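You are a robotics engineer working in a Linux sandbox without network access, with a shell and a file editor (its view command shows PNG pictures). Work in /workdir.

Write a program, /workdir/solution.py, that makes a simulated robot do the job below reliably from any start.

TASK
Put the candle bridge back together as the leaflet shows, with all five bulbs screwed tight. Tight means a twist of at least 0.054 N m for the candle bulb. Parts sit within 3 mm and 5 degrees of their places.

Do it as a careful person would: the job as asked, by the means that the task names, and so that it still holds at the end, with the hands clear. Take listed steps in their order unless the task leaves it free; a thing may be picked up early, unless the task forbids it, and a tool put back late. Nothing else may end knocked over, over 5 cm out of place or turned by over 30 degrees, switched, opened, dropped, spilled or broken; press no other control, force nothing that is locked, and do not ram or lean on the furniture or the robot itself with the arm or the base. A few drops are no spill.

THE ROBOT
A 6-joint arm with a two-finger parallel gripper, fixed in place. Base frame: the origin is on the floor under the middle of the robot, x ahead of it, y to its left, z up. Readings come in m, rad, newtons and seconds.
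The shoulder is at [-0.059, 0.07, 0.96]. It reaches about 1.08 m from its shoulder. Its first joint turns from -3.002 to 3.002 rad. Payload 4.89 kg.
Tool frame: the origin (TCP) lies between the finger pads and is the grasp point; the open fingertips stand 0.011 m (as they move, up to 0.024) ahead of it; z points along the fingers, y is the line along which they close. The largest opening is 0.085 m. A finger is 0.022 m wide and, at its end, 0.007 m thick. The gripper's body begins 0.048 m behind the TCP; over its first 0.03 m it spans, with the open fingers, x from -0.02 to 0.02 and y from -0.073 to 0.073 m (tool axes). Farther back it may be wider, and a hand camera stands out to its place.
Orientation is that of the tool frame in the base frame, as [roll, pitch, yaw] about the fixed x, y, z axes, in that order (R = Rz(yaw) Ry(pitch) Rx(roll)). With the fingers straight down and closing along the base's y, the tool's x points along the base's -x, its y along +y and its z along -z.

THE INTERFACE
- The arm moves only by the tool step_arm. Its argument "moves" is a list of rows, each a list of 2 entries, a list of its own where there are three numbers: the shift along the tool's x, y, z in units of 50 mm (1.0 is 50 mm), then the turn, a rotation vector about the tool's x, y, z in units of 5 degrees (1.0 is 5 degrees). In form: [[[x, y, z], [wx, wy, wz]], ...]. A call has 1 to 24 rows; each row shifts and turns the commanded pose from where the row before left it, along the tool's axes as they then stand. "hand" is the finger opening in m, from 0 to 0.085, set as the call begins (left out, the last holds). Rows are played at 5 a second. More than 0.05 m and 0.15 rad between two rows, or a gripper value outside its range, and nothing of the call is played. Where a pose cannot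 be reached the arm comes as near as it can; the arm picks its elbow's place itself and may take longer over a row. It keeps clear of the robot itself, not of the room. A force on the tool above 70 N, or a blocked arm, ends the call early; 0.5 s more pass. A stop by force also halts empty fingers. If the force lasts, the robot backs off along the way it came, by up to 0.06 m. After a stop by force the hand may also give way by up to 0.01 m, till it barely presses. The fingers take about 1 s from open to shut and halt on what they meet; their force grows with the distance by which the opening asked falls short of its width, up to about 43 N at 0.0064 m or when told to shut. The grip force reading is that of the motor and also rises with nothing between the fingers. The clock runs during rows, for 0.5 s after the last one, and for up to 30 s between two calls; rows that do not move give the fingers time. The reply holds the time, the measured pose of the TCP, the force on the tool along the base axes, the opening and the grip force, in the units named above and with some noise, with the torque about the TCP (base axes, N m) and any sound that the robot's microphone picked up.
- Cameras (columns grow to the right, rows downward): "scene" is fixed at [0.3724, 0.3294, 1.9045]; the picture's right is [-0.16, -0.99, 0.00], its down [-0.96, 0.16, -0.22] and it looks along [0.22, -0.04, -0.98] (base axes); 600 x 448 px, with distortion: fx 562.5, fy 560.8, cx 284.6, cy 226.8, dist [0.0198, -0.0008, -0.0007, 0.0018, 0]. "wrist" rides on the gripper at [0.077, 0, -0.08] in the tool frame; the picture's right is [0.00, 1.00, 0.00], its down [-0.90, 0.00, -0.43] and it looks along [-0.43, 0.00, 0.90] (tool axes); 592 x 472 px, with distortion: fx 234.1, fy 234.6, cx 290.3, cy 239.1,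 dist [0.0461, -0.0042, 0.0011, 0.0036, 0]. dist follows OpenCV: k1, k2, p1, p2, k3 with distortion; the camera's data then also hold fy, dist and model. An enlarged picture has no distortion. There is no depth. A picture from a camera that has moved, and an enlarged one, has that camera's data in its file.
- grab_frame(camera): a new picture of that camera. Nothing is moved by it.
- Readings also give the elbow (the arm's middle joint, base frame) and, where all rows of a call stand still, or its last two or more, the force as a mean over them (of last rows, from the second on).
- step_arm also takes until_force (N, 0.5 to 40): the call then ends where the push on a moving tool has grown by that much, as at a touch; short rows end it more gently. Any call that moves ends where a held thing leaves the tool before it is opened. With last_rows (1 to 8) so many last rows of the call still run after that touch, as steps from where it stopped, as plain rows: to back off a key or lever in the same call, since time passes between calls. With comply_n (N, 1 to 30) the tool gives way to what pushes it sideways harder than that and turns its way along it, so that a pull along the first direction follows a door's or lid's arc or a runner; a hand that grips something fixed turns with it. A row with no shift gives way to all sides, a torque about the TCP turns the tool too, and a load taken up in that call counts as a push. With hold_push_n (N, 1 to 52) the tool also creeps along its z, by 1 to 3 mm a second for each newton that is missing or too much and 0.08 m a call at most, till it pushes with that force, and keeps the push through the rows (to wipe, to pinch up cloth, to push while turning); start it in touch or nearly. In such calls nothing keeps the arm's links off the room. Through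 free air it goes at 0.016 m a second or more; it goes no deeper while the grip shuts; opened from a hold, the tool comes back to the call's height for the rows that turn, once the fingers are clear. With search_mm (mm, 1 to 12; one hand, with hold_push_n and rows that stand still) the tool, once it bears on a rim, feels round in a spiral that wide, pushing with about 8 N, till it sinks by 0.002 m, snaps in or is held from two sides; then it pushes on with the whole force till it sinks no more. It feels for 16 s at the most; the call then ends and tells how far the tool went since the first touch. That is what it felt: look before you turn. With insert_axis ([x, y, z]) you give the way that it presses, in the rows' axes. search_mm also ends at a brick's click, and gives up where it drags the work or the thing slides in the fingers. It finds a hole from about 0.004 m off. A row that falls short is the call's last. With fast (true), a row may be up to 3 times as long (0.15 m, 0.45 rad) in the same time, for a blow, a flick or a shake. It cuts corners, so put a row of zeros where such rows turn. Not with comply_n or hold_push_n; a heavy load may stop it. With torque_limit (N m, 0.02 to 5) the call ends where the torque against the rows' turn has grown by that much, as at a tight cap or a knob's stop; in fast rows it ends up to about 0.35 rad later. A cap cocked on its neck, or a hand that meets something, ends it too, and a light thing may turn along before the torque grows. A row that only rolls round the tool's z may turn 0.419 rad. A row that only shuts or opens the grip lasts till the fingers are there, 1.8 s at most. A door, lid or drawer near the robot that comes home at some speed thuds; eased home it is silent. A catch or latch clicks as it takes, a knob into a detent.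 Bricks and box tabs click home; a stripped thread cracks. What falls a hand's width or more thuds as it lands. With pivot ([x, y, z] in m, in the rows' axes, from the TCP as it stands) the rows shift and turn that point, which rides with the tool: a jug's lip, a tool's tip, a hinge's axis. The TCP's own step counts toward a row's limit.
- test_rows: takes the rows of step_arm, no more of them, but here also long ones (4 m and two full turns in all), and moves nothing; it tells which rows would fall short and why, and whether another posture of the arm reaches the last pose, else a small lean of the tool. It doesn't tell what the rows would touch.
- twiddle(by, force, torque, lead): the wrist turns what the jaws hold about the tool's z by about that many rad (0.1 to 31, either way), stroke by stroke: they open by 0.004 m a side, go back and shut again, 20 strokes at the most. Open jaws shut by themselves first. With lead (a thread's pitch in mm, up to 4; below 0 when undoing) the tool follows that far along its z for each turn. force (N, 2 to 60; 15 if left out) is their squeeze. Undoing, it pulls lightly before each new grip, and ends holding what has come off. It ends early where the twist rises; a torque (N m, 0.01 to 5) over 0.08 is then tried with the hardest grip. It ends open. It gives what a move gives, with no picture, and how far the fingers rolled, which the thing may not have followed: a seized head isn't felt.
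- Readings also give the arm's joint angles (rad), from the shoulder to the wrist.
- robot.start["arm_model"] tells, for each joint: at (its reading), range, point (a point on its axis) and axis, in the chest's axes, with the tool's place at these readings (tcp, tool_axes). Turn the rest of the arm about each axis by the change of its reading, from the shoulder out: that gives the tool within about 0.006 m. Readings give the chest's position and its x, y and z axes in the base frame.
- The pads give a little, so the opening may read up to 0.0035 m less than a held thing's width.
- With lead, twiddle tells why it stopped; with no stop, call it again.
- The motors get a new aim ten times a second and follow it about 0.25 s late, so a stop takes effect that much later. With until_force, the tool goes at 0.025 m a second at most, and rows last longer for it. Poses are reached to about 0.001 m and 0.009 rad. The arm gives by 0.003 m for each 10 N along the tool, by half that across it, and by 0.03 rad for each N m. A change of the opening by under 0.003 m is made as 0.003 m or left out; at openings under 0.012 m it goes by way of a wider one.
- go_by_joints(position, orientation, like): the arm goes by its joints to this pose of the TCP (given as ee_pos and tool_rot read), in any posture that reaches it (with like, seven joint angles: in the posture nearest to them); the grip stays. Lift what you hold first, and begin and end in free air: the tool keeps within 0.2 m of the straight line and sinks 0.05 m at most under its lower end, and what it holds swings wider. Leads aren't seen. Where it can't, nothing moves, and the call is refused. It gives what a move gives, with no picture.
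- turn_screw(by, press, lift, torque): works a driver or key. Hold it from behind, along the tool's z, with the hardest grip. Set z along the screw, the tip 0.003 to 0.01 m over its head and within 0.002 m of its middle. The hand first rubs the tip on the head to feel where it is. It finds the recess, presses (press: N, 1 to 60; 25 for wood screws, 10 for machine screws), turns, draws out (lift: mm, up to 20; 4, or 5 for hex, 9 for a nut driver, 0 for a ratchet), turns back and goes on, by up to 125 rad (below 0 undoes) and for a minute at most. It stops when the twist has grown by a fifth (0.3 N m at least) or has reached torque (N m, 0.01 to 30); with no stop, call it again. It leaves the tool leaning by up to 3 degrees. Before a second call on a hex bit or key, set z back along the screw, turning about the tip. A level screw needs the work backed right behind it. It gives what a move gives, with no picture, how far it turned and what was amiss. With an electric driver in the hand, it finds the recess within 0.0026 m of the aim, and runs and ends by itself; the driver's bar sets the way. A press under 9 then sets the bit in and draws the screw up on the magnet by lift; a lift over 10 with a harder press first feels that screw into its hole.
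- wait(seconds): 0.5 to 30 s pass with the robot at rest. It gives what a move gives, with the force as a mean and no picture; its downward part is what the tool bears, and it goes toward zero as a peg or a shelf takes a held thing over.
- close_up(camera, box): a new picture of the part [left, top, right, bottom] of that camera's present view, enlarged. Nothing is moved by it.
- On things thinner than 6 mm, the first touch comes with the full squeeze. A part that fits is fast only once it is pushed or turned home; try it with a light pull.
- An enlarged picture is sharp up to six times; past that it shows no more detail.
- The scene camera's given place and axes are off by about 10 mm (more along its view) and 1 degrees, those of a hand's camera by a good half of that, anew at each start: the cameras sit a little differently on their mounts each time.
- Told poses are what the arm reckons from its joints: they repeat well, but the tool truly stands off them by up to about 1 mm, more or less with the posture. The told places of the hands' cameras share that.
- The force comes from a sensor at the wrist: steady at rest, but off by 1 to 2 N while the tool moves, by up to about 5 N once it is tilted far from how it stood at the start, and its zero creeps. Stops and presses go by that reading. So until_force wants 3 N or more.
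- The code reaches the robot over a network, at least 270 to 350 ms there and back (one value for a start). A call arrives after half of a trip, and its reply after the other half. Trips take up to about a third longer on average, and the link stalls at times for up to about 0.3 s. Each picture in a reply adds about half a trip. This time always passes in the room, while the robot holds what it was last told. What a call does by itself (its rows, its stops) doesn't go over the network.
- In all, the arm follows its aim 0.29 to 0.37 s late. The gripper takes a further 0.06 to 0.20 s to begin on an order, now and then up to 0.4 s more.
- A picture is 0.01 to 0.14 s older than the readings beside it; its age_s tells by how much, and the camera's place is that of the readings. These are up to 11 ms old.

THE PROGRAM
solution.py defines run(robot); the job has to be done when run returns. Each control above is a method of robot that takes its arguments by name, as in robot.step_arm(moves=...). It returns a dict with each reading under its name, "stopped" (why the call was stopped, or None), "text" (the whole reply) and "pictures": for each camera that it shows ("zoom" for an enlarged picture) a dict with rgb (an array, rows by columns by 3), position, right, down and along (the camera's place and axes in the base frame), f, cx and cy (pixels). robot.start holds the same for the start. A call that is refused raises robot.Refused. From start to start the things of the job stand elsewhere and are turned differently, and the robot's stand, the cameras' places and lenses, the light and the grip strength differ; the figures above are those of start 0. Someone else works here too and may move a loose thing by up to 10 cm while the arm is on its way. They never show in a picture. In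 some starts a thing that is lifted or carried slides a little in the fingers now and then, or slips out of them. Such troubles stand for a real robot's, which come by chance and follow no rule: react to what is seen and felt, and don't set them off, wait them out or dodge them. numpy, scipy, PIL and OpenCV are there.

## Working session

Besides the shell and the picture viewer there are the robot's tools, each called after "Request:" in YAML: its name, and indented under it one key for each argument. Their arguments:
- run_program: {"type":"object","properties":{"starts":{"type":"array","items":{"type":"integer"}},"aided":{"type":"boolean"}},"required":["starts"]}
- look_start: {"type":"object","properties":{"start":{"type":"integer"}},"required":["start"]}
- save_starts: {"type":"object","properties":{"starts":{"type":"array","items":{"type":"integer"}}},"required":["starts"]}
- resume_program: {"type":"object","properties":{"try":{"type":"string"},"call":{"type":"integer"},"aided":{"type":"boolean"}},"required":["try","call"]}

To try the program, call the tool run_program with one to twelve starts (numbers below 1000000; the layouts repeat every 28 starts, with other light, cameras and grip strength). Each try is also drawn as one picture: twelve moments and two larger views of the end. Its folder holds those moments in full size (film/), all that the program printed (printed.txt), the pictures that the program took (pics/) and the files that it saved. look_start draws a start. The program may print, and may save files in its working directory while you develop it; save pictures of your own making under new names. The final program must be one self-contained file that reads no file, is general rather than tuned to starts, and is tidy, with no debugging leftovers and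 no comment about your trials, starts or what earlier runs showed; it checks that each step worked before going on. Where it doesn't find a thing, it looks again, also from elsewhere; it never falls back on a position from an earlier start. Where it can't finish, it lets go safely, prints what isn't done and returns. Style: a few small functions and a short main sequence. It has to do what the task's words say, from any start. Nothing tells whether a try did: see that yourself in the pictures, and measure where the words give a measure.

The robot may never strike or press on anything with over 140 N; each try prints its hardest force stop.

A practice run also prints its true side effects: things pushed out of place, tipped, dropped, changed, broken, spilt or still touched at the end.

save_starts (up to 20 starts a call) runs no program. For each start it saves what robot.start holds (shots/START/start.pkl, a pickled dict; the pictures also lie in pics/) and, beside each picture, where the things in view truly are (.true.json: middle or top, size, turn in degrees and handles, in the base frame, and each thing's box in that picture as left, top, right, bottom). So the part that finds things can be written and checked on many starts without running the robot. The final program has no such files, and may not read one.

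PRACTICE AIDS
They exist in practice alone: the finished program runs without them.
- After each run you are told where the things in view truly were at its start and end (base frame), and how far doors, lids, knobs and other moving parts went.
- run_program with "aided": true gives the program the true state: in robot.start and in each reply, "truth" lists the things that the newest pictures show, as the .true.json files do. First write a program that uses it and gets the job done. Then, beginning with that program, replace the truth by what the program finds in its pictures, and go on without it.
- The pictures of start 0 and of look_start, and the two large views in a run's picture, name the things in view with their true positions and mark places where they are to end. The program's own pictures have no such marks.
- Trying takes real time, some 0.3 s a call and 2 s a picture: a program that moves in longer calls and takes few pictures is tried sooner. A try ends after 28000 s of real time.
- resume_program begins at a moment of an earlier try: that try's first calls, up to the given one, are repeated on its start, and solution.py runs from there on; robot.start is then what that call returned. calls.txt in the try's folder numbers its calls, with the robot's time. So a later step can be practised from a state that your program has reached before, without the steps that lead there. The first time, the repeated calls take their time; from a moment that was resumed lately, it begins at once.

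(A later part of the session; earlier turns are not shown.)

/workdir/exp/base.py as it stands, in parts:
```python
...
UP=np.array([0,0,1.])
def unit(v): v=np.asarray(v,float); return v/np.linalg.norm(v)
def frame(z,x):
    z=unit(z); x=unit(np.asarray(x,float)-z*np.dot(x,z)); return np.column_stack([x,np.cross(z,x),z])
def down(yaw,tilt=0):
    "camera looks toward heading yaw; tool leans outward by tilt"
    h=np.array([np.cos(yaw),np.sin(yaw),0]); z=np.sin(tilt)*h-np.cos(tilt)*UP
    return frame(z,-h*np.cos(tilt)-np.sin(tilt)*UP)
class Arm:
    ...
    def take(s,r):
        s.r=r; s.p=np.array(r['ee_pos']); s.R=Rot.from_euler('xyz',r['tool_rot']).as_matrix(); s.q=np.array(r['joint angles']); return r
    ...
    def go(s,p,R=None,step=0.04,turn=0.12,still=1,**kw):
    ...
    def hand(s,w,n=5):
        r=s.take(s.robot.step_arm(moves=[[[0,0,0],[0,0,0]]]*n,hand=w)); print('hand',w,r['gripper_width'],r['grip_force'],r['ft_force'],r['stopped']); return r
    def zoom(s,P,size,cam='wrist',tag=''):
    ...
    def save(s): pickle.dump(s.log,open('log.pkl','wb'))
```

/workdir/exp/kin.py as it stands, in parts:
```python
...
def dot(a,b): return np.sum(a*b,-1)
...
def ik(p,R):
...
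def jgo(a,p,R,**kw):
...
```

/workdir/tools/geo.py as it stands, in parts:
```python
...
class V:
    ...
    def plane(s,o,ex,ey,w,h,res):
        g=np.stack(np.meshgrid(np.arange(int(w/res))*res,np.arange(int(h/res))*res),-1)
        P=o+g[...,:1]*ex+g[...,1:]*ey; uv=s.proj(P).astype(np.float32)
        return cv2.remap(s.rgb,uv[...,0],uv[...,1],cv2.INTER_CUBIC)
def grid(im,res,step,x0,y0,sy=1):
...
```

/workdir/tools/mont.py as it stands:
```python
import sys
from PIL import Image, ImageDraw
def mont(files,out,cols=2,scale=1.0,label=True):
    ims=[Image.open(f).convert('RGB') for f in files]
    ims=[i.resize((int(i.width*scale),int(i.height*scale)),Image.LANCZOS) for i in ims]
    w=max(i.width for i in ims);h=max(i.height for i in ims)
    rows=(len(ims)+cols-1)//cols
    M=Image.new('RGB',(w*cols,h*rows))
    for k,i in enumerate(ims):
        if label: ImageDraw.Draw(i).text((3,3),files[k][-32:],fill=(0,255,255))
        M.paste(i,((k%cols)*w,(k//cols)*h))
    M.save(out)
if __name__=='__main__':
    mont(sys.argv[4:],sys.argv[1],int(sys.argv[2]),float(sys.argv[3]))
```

View /tmp/a.png

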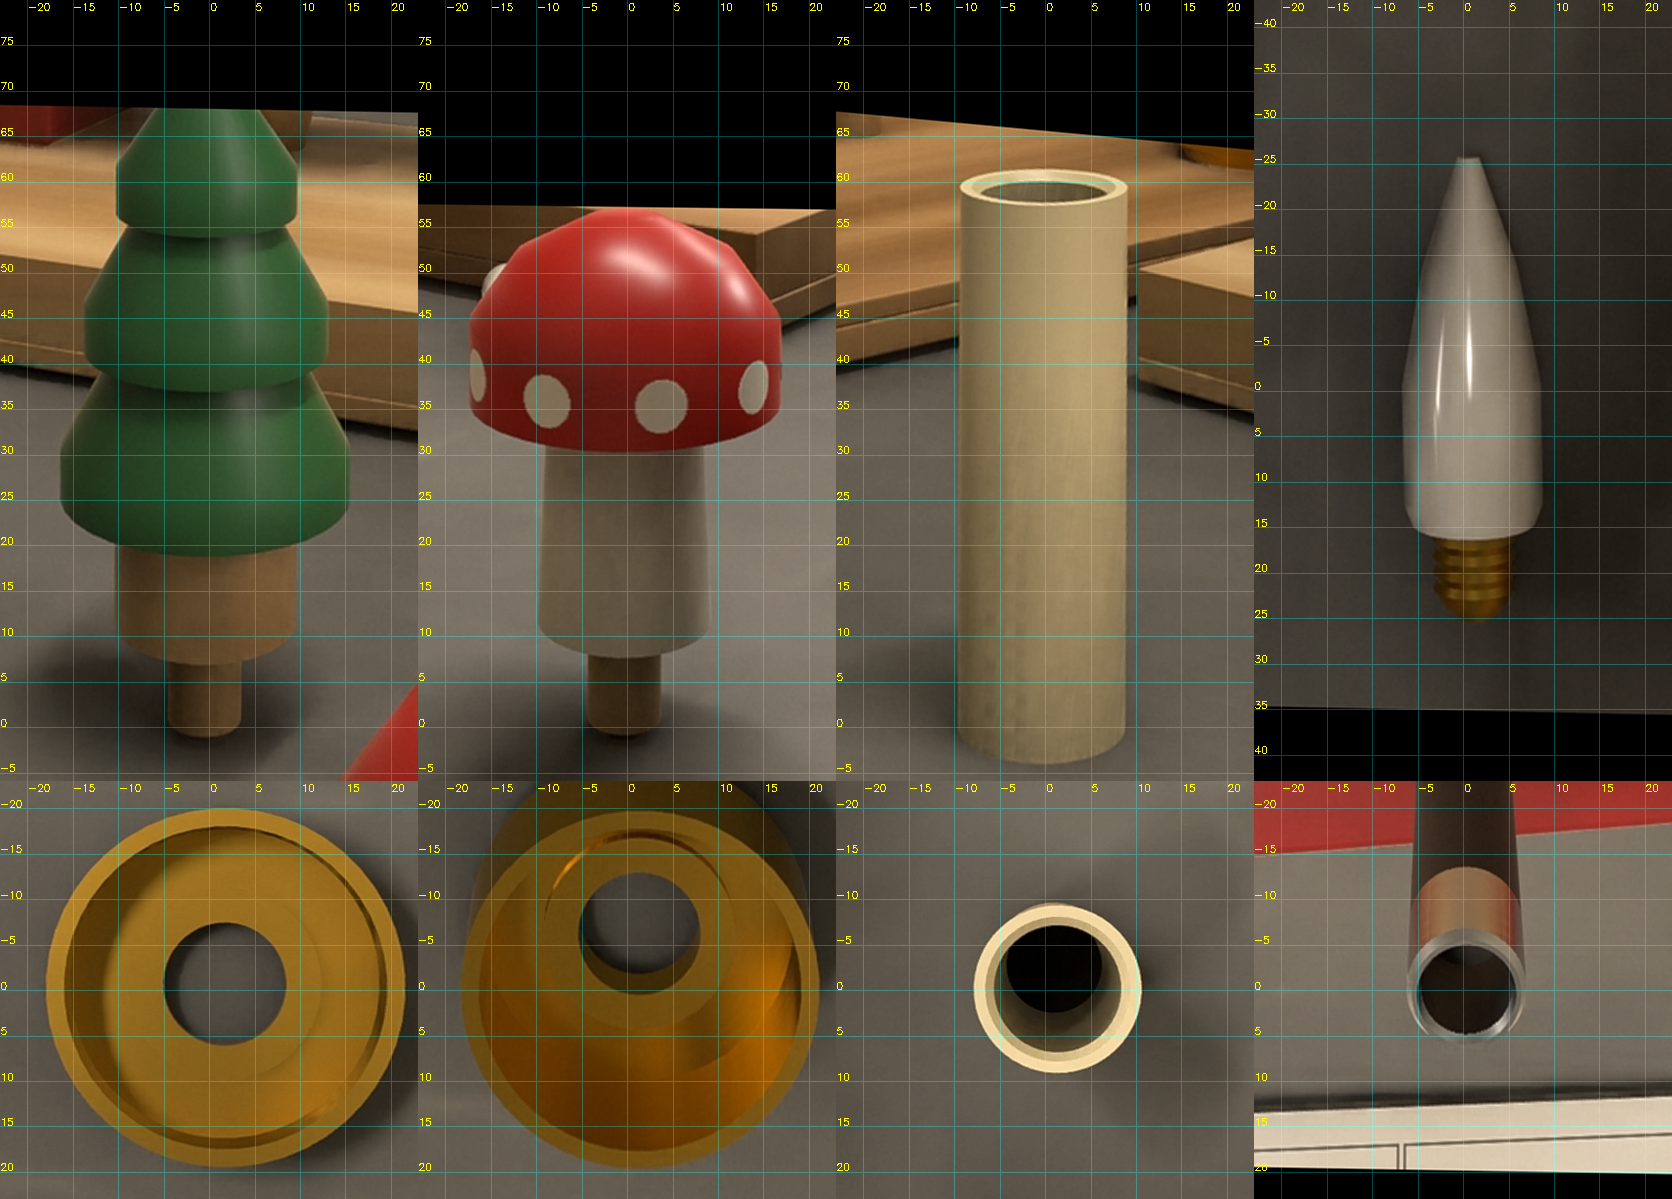

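```bash
cd /workdir
cat > exp/e4.py <<'E'
def run(robot):
    a=Arm(robot); a.verbose=True
    yaw=np.radians(-85.5); ex=np.array([np.cos(yaw),np.sin(yaw),0]); ey=np.cross(UP,ex); H=np.array([0.69362,0.23596,0.741]); 
    post=lambda k:H+0.062*ey+0.07*k*ex+UP*(0.163-0.027*abs(k))
    hole=lambda k:H+0.105*k*ex+UP*0.02
    def over(p,R): 
        a.go(np.r_[a.p[:2],max(a.p[2],1.0)]); jgo(a,np.r_[p[:2],1.0],R)
    def say(r): print('   >>',{k:v for k,v in r.items() if k not in('text','pictures','joint angles','elbow','chest position','chest axes','tool_rot',"joints allow a turn about the tool's z of")})
    def inhand(): a.zoom(a.p+a.R[:,2]*0.02,0.1,tag='hand')
    def pick(p,R,w):
        over(p,R); a.hand(w,1); a.go(p-0.04*R[:,2],R); a.go(p,R,until_force=5); a.hand(0,1); a.go(p+UP*0.1); inhand()
    def put(p,R,depth,w):
        over(p,R); a.go(p+0.005*UP,R); a.go(p+0.005*UP,R); inhand()
        say(a.go(p-UP*(depth+0.004),R,step=0.01,until_force=6)); print('   short by',(a.p[2]-p[2]+depth)*1e3); inhand()
    def release(w):
        a.hand(w,1); a.go(a.p-0.06*a.R[:,2])
    R=down(0.3); pick(np.array([0.552,0.6545,0.741+0.0245]),R,0.06)
    put(post(1)+UP*0.0245,down(0.08),0.064,0.05); release(0.05)
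    pick(np.array([0.563,0.3255,0.741+0.064]),down(0),0.04)
    put(post(1)+UP*0.064,down(0.08),0.060,0.03); release(0.03)
    # bulb
    t=np.array([np.cos(0.175),np.sin(0.175),0]); th=np.radians(45)
    R=frame(np.sin(th)*t-np.cos(th)*UP,UP); G=np.array([0.649,0.134,0.7485])+0.004*t; off=np.array([-0.004,0,0.020])
    pick(G-R@off,R,0.03)
    at=R.T@t; foot=off+0.021*at
    h=np.array([np.cos(0.08),np.sin(0.08),0]); R2=down(0.08,np.pi/2-th); print(R2@at)
    put(post(1)-R2@foot,R2,0.009,0.03); a.hand(0.03,1); inhand(); a.go(a.p-0.05*a.R[:,2]); a.zoom(post(1)+UP*0.02,0.08,tag='b')
    p=post(1)+UP*0.032; R=down(0.08); over(p,R); a.go(p+0.05*UP,R); a.go(p,R,until_force=5); inhand()
    for i in range(3):
        r=a.take(robot.twiddle(by=25,force=15,torque=0.07,lead=1.8)); say(r); print(r['text'][:600]); inhand()
    a.hand(0.04,1); a.go(a.p+UP*0.06); a.zoom(post(1)+UP*0.02,0.08,tag='b')
    pick(np.array([0.582,0.2285,0.741+0.043]),down(0),0.055)
    put(hole(-1)+UP*0.043,down(0.08+1.57),0.010,0.05); release(0.045)
    a.zoom(hole(-1),0.1)
    a.save()
E
cat exp/base.py exp/kin.py exp/e4.py > solution.py
cat > tools/last.sh <<'E'
ls -d /workdir/runs/* | tail -1
E
```

```text
(no output)
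```

Request:
run_program:
  starts: [0]

```text
start 0: the program ran to its end; ended at 245 s after 85 calls; force stops 0; side effects: none; picture: runs/009_start0/film.png
truly, at the start (base frame, m): candle bridge middle [0.726, 0.238, 0.821], turned -85.0 degrees; drip ring middle [0.851, 0.568, 0.746], turned 28.0 degrees; candle sleeve middle [0.551, 0.391, 0.77], turned -150.0 degrees; drip ring middle [0.552, 0.653, 0.746], turned 87.0 degrees; candle sleeve middle [0.645, 0.502, 0.782], turned -72.0 degrees; drip ring middle [0.843, 0.456, 0.746], turned -101.0 degrees; candle sleeve middle [0.632, 0.648, 0.77], turned -111.0 degrees; drip ring middle [0.814, 0.668, 0.746], turned -153.0 degrees; candle sleeve middle [0.556, 0.448, 0.782], turned -62.0 degrees; drip ring middle [0.765, 0.485, 0.758], turned -90.0 degrees; candle sleeve middle [0.563, 0.325, 0.77], turned -100.0 degrees; fir tree middle [0.582, 0.229, 0.777], turned -32.0 degrees; toadstool middle [0.508, 0.161, 0.768], turned -94.0 degrees; fir tree middle [0.848, 0.117, 0.777], turned 10.0 degrees; candle bulb middle [0.641, -0.155, 0.748], turned -179.0 degrees; candle bulb middle [0.649, 0.134, 0.747], turned 100.0 degrees
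truly, at the end (base frame, m): candle bridge middle [0.726, 0.238, 0.821], turned -85.0 degrees; drip ring middle [0.851, 0.568, 0.746], turned 28.0 degrees; candle sleeve middle [0.551, 0.391, 0.77], turned -150.0 degrees; drip ring middle [0.545, 0.731, 0.746], turned 86.0 degrees; candle sleeve middle [0.645, 0.502, 0.782], turned -72.0 degrees; drip ring middle [0.843, 0.456, 0.746], turned -101.0 degrees; candle sleeve middle [0.632, 0.648, 0.77], turned -111.0 degrees; drip ring middle [0.814, 0.668, 0.746], turned -153.0 degrees; candle sleeve middle [0.556, 0.448, 0.782], turned -62.0 degrees; drip ring middle [0.765, 0.485, 0.758], turned -90.0 degrees; candle sleeve middle [0.762, 0.171, 0.842], turned -95.0 degrees; fir tree middle [0.686, 0.34, 0.785], turned 60.0 degrees; toadstool middle [0.508, 0.161, 0.768], turned -94.0 degrees; fir tree middle [0.848, 0.117, 0.777], turned 10.0 degrees; candle bulb middle [0.641, -0.155, 0.748], turned -179.0 degrees; candle bulb middle [0.762, 0.17, 0.891], turned -155.0 degrees
8, 0.1711, 0.9051], 'ft_force': [-0.1, 0.4, 0.0], 'mean force': [-0.14, 0.44, -0.33], 'ft_torque': [-0.05, -0.01, 0.0], 'gripper_width': 0.0224, 'grip_force': 0.1, 'fingers rolled': 0.0, 'strokes': 2}
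t: 209.7
ee_pos: [0.7618, 0.1711, 0.9051]
tool_rot: [-3.124, 0.002, -2.918]
ft_force: [-0.1, 0.4, 0.0]
mean force: [-0.14, 0.44, -0.33]
ft_torque: [-0.05, -0.01, 0.0]
gripper_width: 0.0224
grip_force: 0.1
joint angles: [0.058, 0.63, 0.0, 1.353, 1.986, 1.587, -0.164]
elbow: [0.3099, 0.0221, 1.303]
chest position: [-0.0, 0.0, 0.9598]
chest axes: [[1.0, 0.0, 0.0], [0.0, 1.0, 0.0], [0.0, 0.0, 1.0]]
fingers rolled: 0.0
strokes: 2
stopped: the twist at the wrist rose to the torque asked for
hand 0.04 0.0403 0.0 [-0.1, 0.4, -0.2] None
go n=3 t=213.6 real 0.6 err [-0.2  0.1 -0.5] [0. 0. 0.] F [-0.2, 0.5, -0.4] w 0.0403 0.0 None
go n=2 t=215.5 real 0.6 err [-0.1 -0.2  0.2] [0. 0. 0.] F [-0.2, 0.2, -0.8] w 0.0403 0.0 None
hand 0.055 0.0554 0.0 [0.4, 0.6, -0.4] None
go n=6 t=221.5 real 0.9 err [ 0.3 -0.9  0.7] [ 0.09  0.23 -0.09] F [-0.1, 0.2, 0.1] w 0.0554 0.0 None
go n=3 t=224.3 real 1.3 err [0.4 0.3 0.5] [ 0.21 -0.11  0.26] F [0.0, 0.3, 0.0] w 0.0554 0.1 None
hand 0 0.0314 42.7 [-0.2, 0.6, 0.2] None
go n=4 t=228.1 real 1.0 err [-0.6 -0.5 -0.1] [0. 0. 0.] F [-0.3, 0.4, -0.6] w 0.0314 43.1 None
go n=4 t=230.5 real 1.3 err [ 0.1  0.1 -0.3] [0. 0. 0.] F [-0.2, 0.3, -0.9] w 0.0314 42.5 None
go n=6 t=236.2 real 1.5 err [-0.9 -0.7 -0.2] [-0.32 -0.17 -0.03] F [-0.3, -0.2, 0.0] w 0.0314 42.8 None
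go n=2 t=237.7 real 0.9 err [-0.8  0.8 -0.2] [ 0.09  0.52 -0.09] F [-0.2, 0.1, -0.2] w 0.0314 42.4 None
go n=3 t=240.1 real 1.2 err [ 0.4 -0.4 13.1] [ 0.21 -0.   -0.03] F [0.1, 0.3, -0.5] w 0.0314 43.2 stopped in row 2: the force on the tool changed by as much as was asked; the commanded pose now lies on the row's line, as far along as the tool got
   >> {'stopped': "stopped in row 2: the force on the tool changed by as much as was asked; the commanded pose now lies on the row's line, as far along as the tool got", 't': 240.1, 'ee_pos': [0.6858, 0.3402, 0.8031], 'ft_force': [0.1, 0.3, -0.5], 'ft_torque': [-0.04, 0.01, 0.0], 'gripper_width': 0.0314, 'grip_force': 43.2, 'stopped in row 2': "the force on the tool changed by as much as was asked; the commanded pose now lies on the row's line, as far along as the tool got"}
   short by 9.099999999999989
hand 0.045 0.0449 0.1 [0.0, 0.0, -0.3] None
go n=3 t=244.1 real 0.6 err [ 0.7 -0.2 -0.7] [0. 0. 0.] F [0.0, 0.1, -1.1] w 0.0449 0.1 None
```

```bash
cd /workdir; d=$(sh tools/last.sh); grep -v "^go.* None$" $d/printed.txt | cut -c1-420 | head -70;  python3 tools/mont.py /tmp/a.png 6 0.52 $(ls $d/pics/*zoom.png)
```

```text
hand 0.06 0.0604 0.1 [-0.1, 0.1, 0.0] None
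hand 0 0.0 34.8 [0.1, 0.1, 0.3] None
go n=9 t=27.6 real 1.0 err [ 0.1 -0.6 67. ] [-0.03 -0.29 -0.03] F [0.4, 0.1, 0.9] w 0.0 32.6 stopped in row 2: the force on the tool changed by as much as was asked; the commanded pose now lies on the row's line, as far along as the tool got
   >> {'stopped': "stopped in row 2: the force on the tool changed by as much as was asked; the commanded pose now lies on the row's line, as far along as the tool got", 't': 27.6, 'ee_pos': [0.761, 0.1704, 0.9005], 'ft_force': [0.4, 0.1, 0.9], 'ft_torque': [0.0, -0.03, 0.02], 'gripper_width': 0.0, 'grip_force': 32.6, 'stopped in row 2': "the force on the tool changed by as much as was asked; the commanded pose now l
   short by 63.0
hand 0.05 0.0505 0.1 [-0.3, -0.3, 0.0] None
hand 0.04 0.0399 0.0 [0.1, -0.5, -0.3] None
hand 0 0.0182 42.4 [-0.1, -0.5, 0.6] None
   >> {'stopped': None, 't': 58.1, 'ee_pos': [0.7612, 0.171, 0.878], 'ft_force': [-1.0, 0.5, 2.8], 'ft_torque': [-0.07, -0.03, 0.01], 'gripper_width': 0.0182, 'grip_force': 42.7}
   short by -3.000000000000058
hand 0.03 0.03 0.0 [-0.2, 0.3, 0.4] None
hand 0.03 0.03 0.1 [0.2, 3.6, -3.9] None
hand 0 0.0149 42.9 [-0.6, 2.8, -3.6] None
[-1.53352111e-16 -2.23413860e-18 -1.00000000e+00]
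go n=3 t=94.1 real 1.3 err [ 0.3 -0.3  8.1] [ 0.14 -0.21 -0.06] F [-0.8, 3.1, -3.0] w 0.0149 43.0 stopped in row 3: the force on the tool changed by as much as was asked; the commanded pose now lies on the row's line, as far along as the tool got
   >> {'stopped': "stopped in row 3: the force on the tool changed by as much as was asked; the commanded pose now lies on the row's line, as far along as the tool got", 't': 94.1, 'ee_pos': [0.7443, 0.1694, 0.9044], 'ft_force': [-0.8, 3.1, -3.0], 'ft_torque': [-0.35, -0.36, -0.27], 'gripper_width': 0.0149, 'grip_force': 43.0, 'stopped in row 3': "the force on the tool changed by as much as was asked; the commanded p
   short by 4.08629150101524
hand 0.03 0.0304 0.2 [0.1, 2.8, -3.5] None
   >> {'stopped': None, 't': 174.8, 'ee_pos': [0.7618, 0.171, 0.905], 'ft_force': [0.2, 0.5, -0.3], 'mean force': [0.13, 0.28, -0.16], 'ft_torque': [-0.08, 0.03, 0.0], 'gripper_width': 0.0224, 'grip_force': 0.0, 'fingers rolled': 18.326, 'strokes': 7}
t: 174.8
ee_pos: [0.7618, 0.171, 0.905]
tool_rot: [3.129, 0.007, 0.609]
ft_force: [0.2, 0.5, -0.3]
mean force: [0.13, 0.28, -0.16]
ft_torque: [-0.08, 0.03, 0.0]
gripper_width: 0.0224
grip_force: 0.0
joint angles: [0.058, 0.632, 0.0, 1.351, 1.983, 1.585, 2.588]
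elbow: [0.31, 0.0208, 1.303]
chest position: [-0.0, 0.0, 0.9598]
chest axes: [[1.0, 0.0, 0.0], [0.0, 1.0, 0.0], [0.0, 0.0, 1.0]]
fingers rolled: 18.326
strokes: 7
   >> {'stopped': 'the twist at the wrist rose to the torque asked for', 't': 196.9, 'ee_pos': [0.7617, 0.171, 0.9051], 'ft_force': [-0.2, 0.8, 0.0], 'mean force': [-0.13, 0.62, -0.31], 'ft_torque': [-0.11, -0.03, 0.0], 'gripper_width': 0.0224, 'grip_force': 0.2, 'fingers rolled': 0.14, 'strokes': 2}
t: 196.9
ee_pos: [0.7617, 0.171, 0.9051]
tool_rot: [-3.127, 0.002, -2.861]
ft_force: [-0.2, 0.8, 0.0]
mean force: [-0.13, 0.62, -0.31]
ft_torque: [-0.11, -0.03, 0.0]
gripper_width: 0.0224
grip_force: 0.2
joint angles: [0.058, 0.63, 0.0, 1.353, 1.988, 1.585, -0.225]
elbow: [0.31, 0.0208, 1.303]
chest position: [-0.0, 0.0, 0.9598]
chest axes: [[1.0, 0.0, 0.0], [0.0, 1.0, 0.0], [0.0, 0.0, 1.0]]
fingers rolled: 0.14
strokes: 2
stopped: the twist at the wrist rose to the torque asked for
   >> {'stopped': 'the twist at the wrist rose to the torque asked for', 't': 209.7, 'ee_pos': [0.7618, 0.1711, 0.9051], 'ft_force': [-0.1, 0.4, 0.0], 'mean force': [-0.14, 0.44, -0.33], 'ft_torque': [-0.05, -0.01, 0.0], 'gripper_width': 0.0224, 'grip_force': 0.1, 'fingers rolled': 0.0, 'strokes': 2}
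t: 209.7
ee_pos: [0.7618, 0.1711, 0.9051]
tool_rot: [-3.124, 0.002, -2.918]
ft_force: [-0.1, 0.4, 0.0]
mean force: [-0.14, 0.44, -0.33]
ft_torque: [-0.05, -0.01, 0.0]
gripper_width: 0.0224
grip_force: 0.1
joint angles: [0.058, 0.63, 0.0, 1.353, 1.986, 1.587, -0.164]
elbow: [0.3099, 0.0221, 1.303]
chest position: [-0.0, 0.0, 0.9598]
chest axes: [[1.0, 0.0, 0.0], [0.0, 1.0, 0.0], [0.0, 0.0, 1.0]]
fingers rolled: 0.0
strokes: 2
stopped: the twist at the wrist rose to the torque asked for
hand 0.04 0.0403 0.0 [-0.1, 0.4, -0.2] None
hand 0.055 0.0554 0.0 [0.4, 0.6, -0.4] None
hand 0 0.0314 42.7 [-0.2, 0.6, 0.2] None
go n=3 t=240.1 real 1.2 err [ 0.4 -0.4 13.1] [ 0.21 -0.   -0.03] F [0.1, 0.3, -0.5] w 0.0314 43.2 stopped in row 2: the force on the tool changed by as much as was asked; the commanded pose now lies on the row's line, as far along as the tool got
   >> {'stopped': "stopped in row 2: the force on the tool changed by as much as was asked; the commanded pose now lies on the row's line, as far along as the tool got", 't': 240.1, 'ee_pos': [0.6858, 0.3402, 0.8031], 'ft_force': [0.1, 0.3, -0.5], 'ft_torque': [-0.04, 0.01, 0.0], 'gripper_width': 0.0314, 'grip_force': 43.2, 'stopped in row 2': "the force on the tool changed by as much as was asked; the commanded pose
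```

View /tmp/a.png

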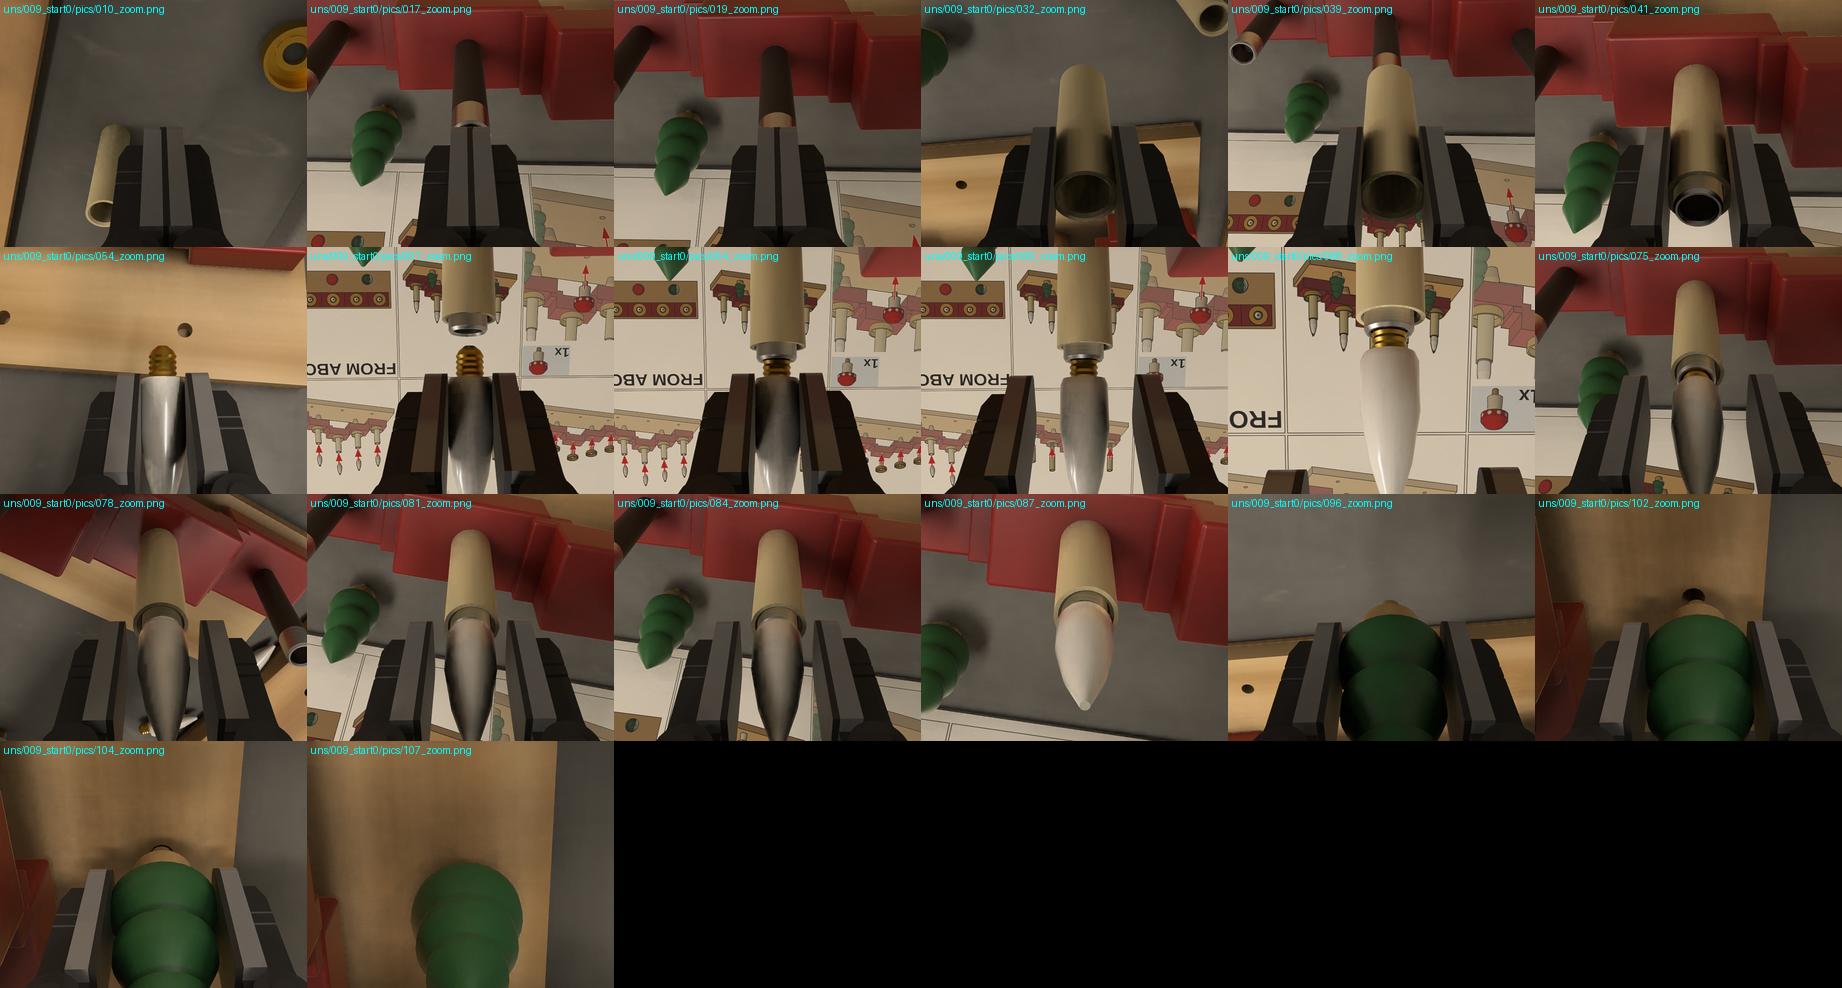

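```bash
cd /workdir
python3 - <<'E'
import sys; sys.path.insert(0,'tools')
from geo import *
ims=[]
for s in [0,1,3,6,7,11,12,15,16,20,23,26]:
    d=pickle.load(open(f'shots/{s}/start.pkl','rb')); v=V(d['pictures']['scene']); res=0.0028
    if s==20: im=v.plane(np.array([1.1,1.35,0.74]),np.array([-1,0,0]),np.array([0,-1,0]),1.7,1.15,res)
    else: im=v.plane(np.array([1.35,1.1,0.74]),np.array([0,-1,0]),np.array([-1,0,0]),1.7,1.15,res)
    im=grid(im,res,0.1,-1.1,1.35,-1); cv2.putText(im,str(s),(30,40),0,1,(0,255,255),2); ims.append(im)
save('/tmp/a.png',np.vstack([np.hstack(ims[i:i+3]) for i in range(0,12,3)]))
E
```

```text
(no output)
```

View /tmp/a.png

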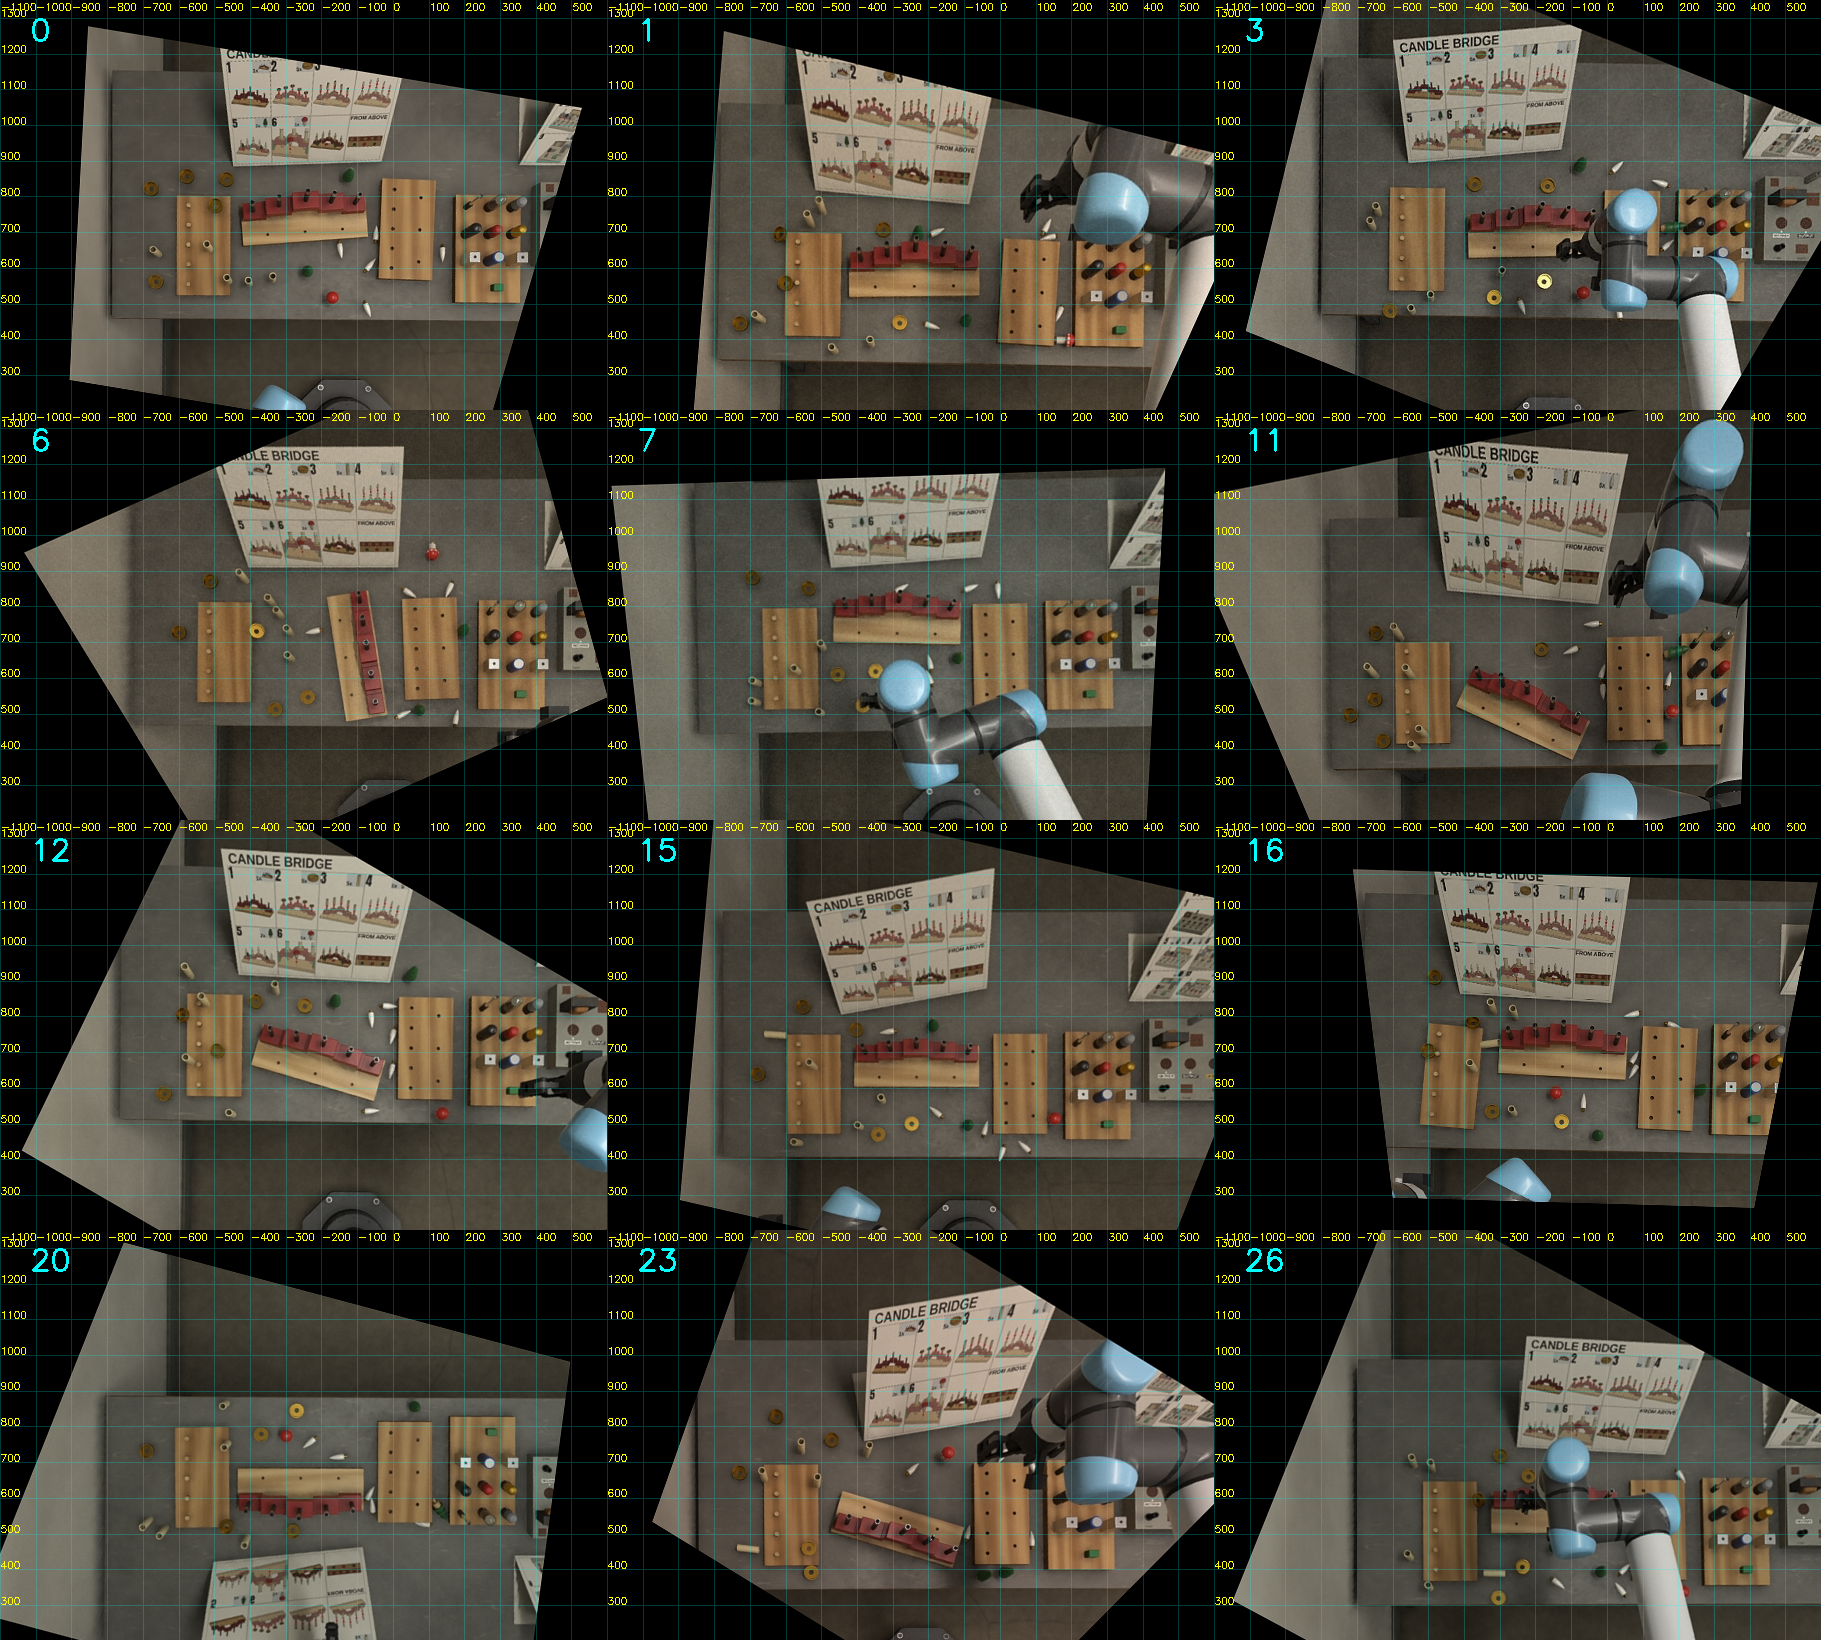

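```bash
cd /workdir
cat > exp/e5.py <<'E'
def run(robot):
    a=Arm(robot); sc=robot.start['pictures']['scene']
    p=np.array([0.52,-0.12,1.03]); d=unit(p+[0,0,0.05]-sc['position'])
    z=unit(-UP-d*np.dot(-UP,d)); a.go(a.p+[0,0,0.1])
    for x in (d,np.cross(d,z)):
        R=frame(z,-x) ; R=R if abs(ik(p,R)[5])<2.9 else frame(z,x)
        jgo(a,p,R)
        for w in (0.085,0.045,0.02):
            a.hand(w,1); a.zoom(p-0.08*z,0.36,cam='scene',tag='g')
    a.save()
E
cat exp/base.py exp/kin.py exp/e5.py > solution.py
```

```text
(no output)
```

Request:
run_program:
  starts: [4]

```text
start 4: the program ran to its end; ended at 21 s after 15 calls; force stops 0; side effects: none; picture: runs/010_start4/film.png
truly, at the start (base frame, m): candle bridge middle [0.657, 0.16, 0.821], turned -91.0 degrees; drip ring middle [0.436, 0.169, 0.746], turned 137.0 degrees; candle sleeve middle [0.553, 0.422, 0.782], turned -138.0 degrees; drip ring middle [0.532, 0.231, 0.746], turned 98.0 degrees; candle sleeve middle [0.513, 0.437, 0.782], turned -129.0 degrees; drip ring middle [0.603, 0.603, 0.746], turned 168.0 degrees; candle sleeve middle [0.566, 0.301, 0.77], turned -56.0 degrees; drip ring middle [0.502, 0.589, 0.746], turned -57.0 degrees; candle sleeve middle [0.629, 0.368, 0.77], turned 28.0 degrees; drip ring middle [0.713, 0.588, 0.746], turned 149.0 degrees; candle sleeve middle [0.503, 0.361, 0.77], turned 10.0 degrees; fir tree middle [0.465, -0.165, 0.777], turned 107.0 degrees; toadstool middle [0.552, -0.002, 0.768], turned 118.0 degrees; fir tree middle [0.554, 0.067, 0.777], turned -31.0 degrees; candle bulb middle [0.427, 0.055, 0.748], turned 159.0 degrees; candle bulb middle [0.421, 0.008, 0.748], turned -34.0 degrees
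truly, at the end (base frame, m): candle bridge middle [0.657, 0.16, 0.821], turned -91.0 degrees; drip ring middle [0.436, 0.169, 0.746], turned 137.0 degrees; candle sleeve middle [0.553, 0.422, 0.782], turned -138.0 degrees; drip ring middle [0.532, 0.231, 0.746], turned 98.0 degrees; candle sleeve middle [0.513, 0.437, 0.782], turned -129.0 degrees; drip ring middle [0.603, 0.603, 0.746], turned 168.0 degrees; candle sleeve middle [0.566, 0.301, 0.77], turned -56.0 degrees; drip ring middle [0.502, 0.589, 0.746], turned -57.0 degrees; candle sleeve middle [0.629, 0.368, 0.77], turned 28.0 degrees; drip ring middle [0.713, 0.588, 0.746], turned 149.0 degrees; candle sleeve middle [0.503, 0.361, 0.77], turned 10.0 degrees; fir tree middle [0.465, -0.165, 0.777], turned 107.0 degrees; toadstool middle [0.552, -0.002, 0.768], turned 118.0 degrees; fir tree middle [0.554, 0.067, 0.777], turned -31.0 degrees; candle bulb middle [0.427, 0.055, 0.748], turned 159.0 degrees; candle bulb middle [0.421, 0.008, 0.748], turned -34.0 degrees
hand 0.085 0.0852 0.1 [2.0, 0.7, 0.1] None
hand 0.045 0.0452 0.1 [1.5, 1.4, 0.3] None
hand 0.02 0.0204 0.1 [1.5, 1.4, 0.2] None
hand 0.085 0.0852 0.1 [1.3, 0.8, 0.2] None
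hand 0.045 0.0452 0.1 [1.5, 0.8, 0.2] None
hand 0.02 0.0204 0.1 [1.6, 0.8, 0.3] None
```

```bash
cd /workdir; cat > /tmp/m3.py <<'E'
import sys; sys.path.insert(0,'tools')
from geo import *
import glob
L=pickle.load(open(sorted(glob.glob('runs/*'))[-1]+'/log.pkl','rb'))
ims=[];res=0.0005
for i in (0,1,2,3,4,5):
    l=L[i]; v=V(l['pic']); R=l['R']; ex=R[:,1] if i<3 else R[:,0]
    im=v.plane(l['p']-0.12*ex-0.2*R[:,2],ex,R[:,2],0.24,0.25,res); im=(255*(im/255.)**0.55).astype(np.uint8)
    ims.append(grid(im,res,0.02,-0.12,-0.2,1))
save('/tmp/a.png',np.vstack([np.hstack(ims[:3]),np.hstack(ims[3:])]))
E
python3 /tmp/m3.py
```

```text
(no output)
```

View /tmp/a.png

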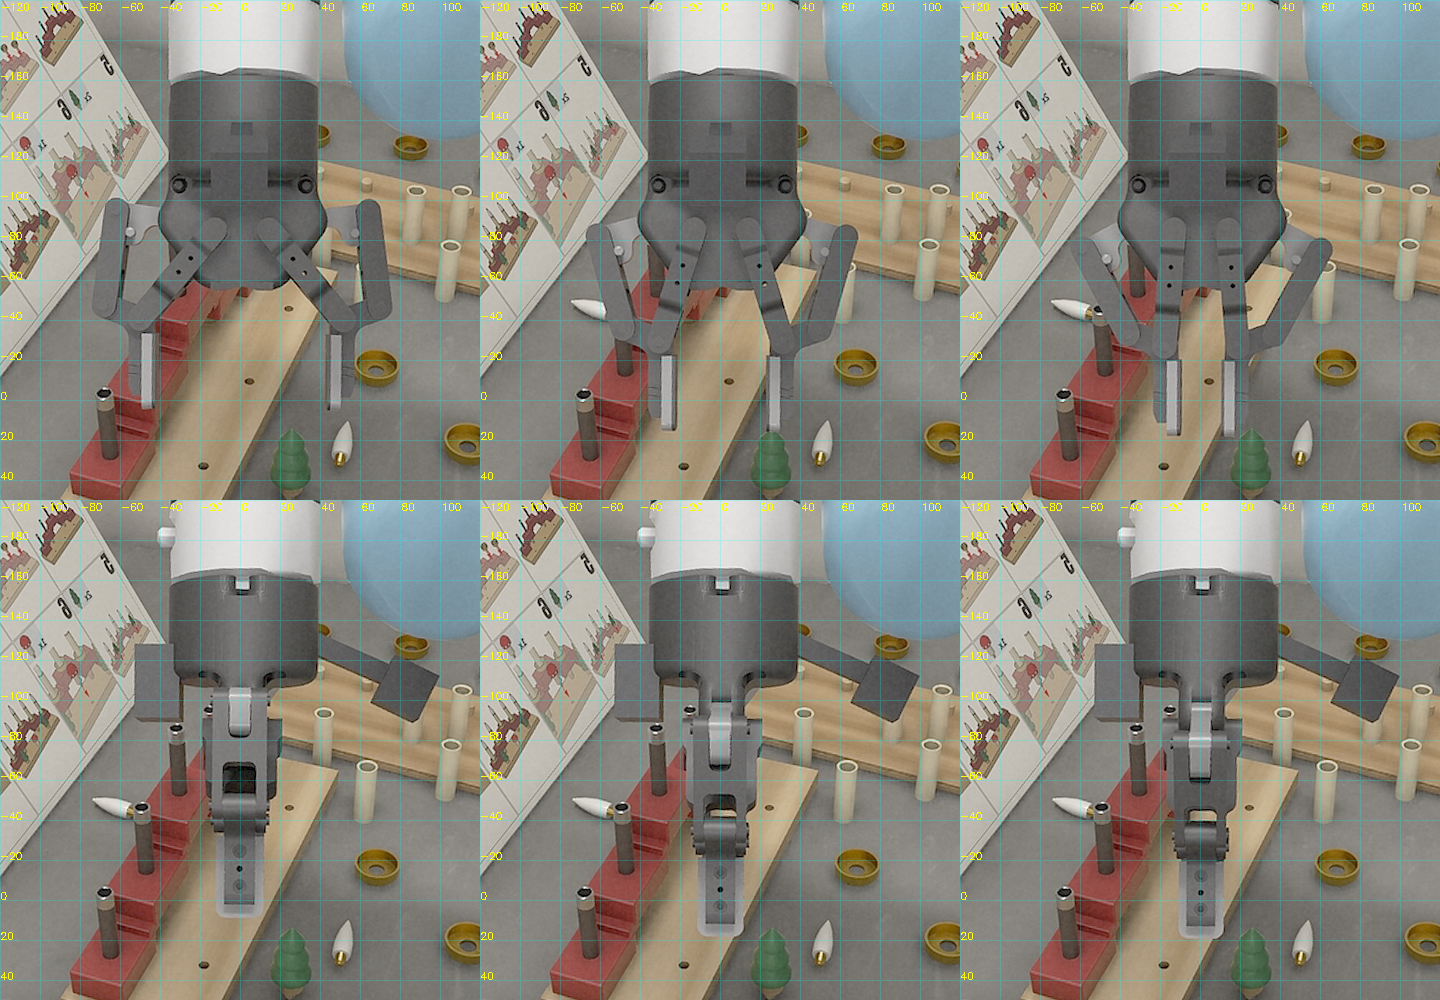

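```bash
cd /workdir
cat > /tmp/m4.py <<'E'
import sys; sys.path.insert(0,'tools')
from geo import *
fix,X,yaw=pickle.load(open('/tmp/cal1.pkl','rb')); UP=np.array([0,0,1.])
L7=pickle.load(open('runs/007_start0/log.pkl','rb'))
def get(L,t,i=0): return V([l for l in L if l['tag']==t][i]['pic'],fix)
res=0.0005; ex=np.array([0,-1.,0]); ey=np.array([-1.,0,0])
def top(v,x,y,z): return grid(v.plane(np.array([x+0.2,y+0.15,z]),ex,ey,0.3,0.4,res),res,0.02,-y-0.15,x+0.2,-1)
a=np.hstack([top(get(L7,'pb'),0.66,0.52,0.753),top(get(L7,'hb'),0.69,-0.04,0.761),top(get(L7,'rack'),0.65,-0.26,0.761)])
b=np.hstack([top(get(L7,'pb',1),0.66,0.52,0.753),top(get(L7,'hb',1),0.69,-0.04,0.761),top(get(L7,'rack',2),0.65,-0.26,0.761)])
save('/tmp/a.png',np.vstack([a,b]))
E
python3 /tmp/m4.py
```

```text
(no output)
```

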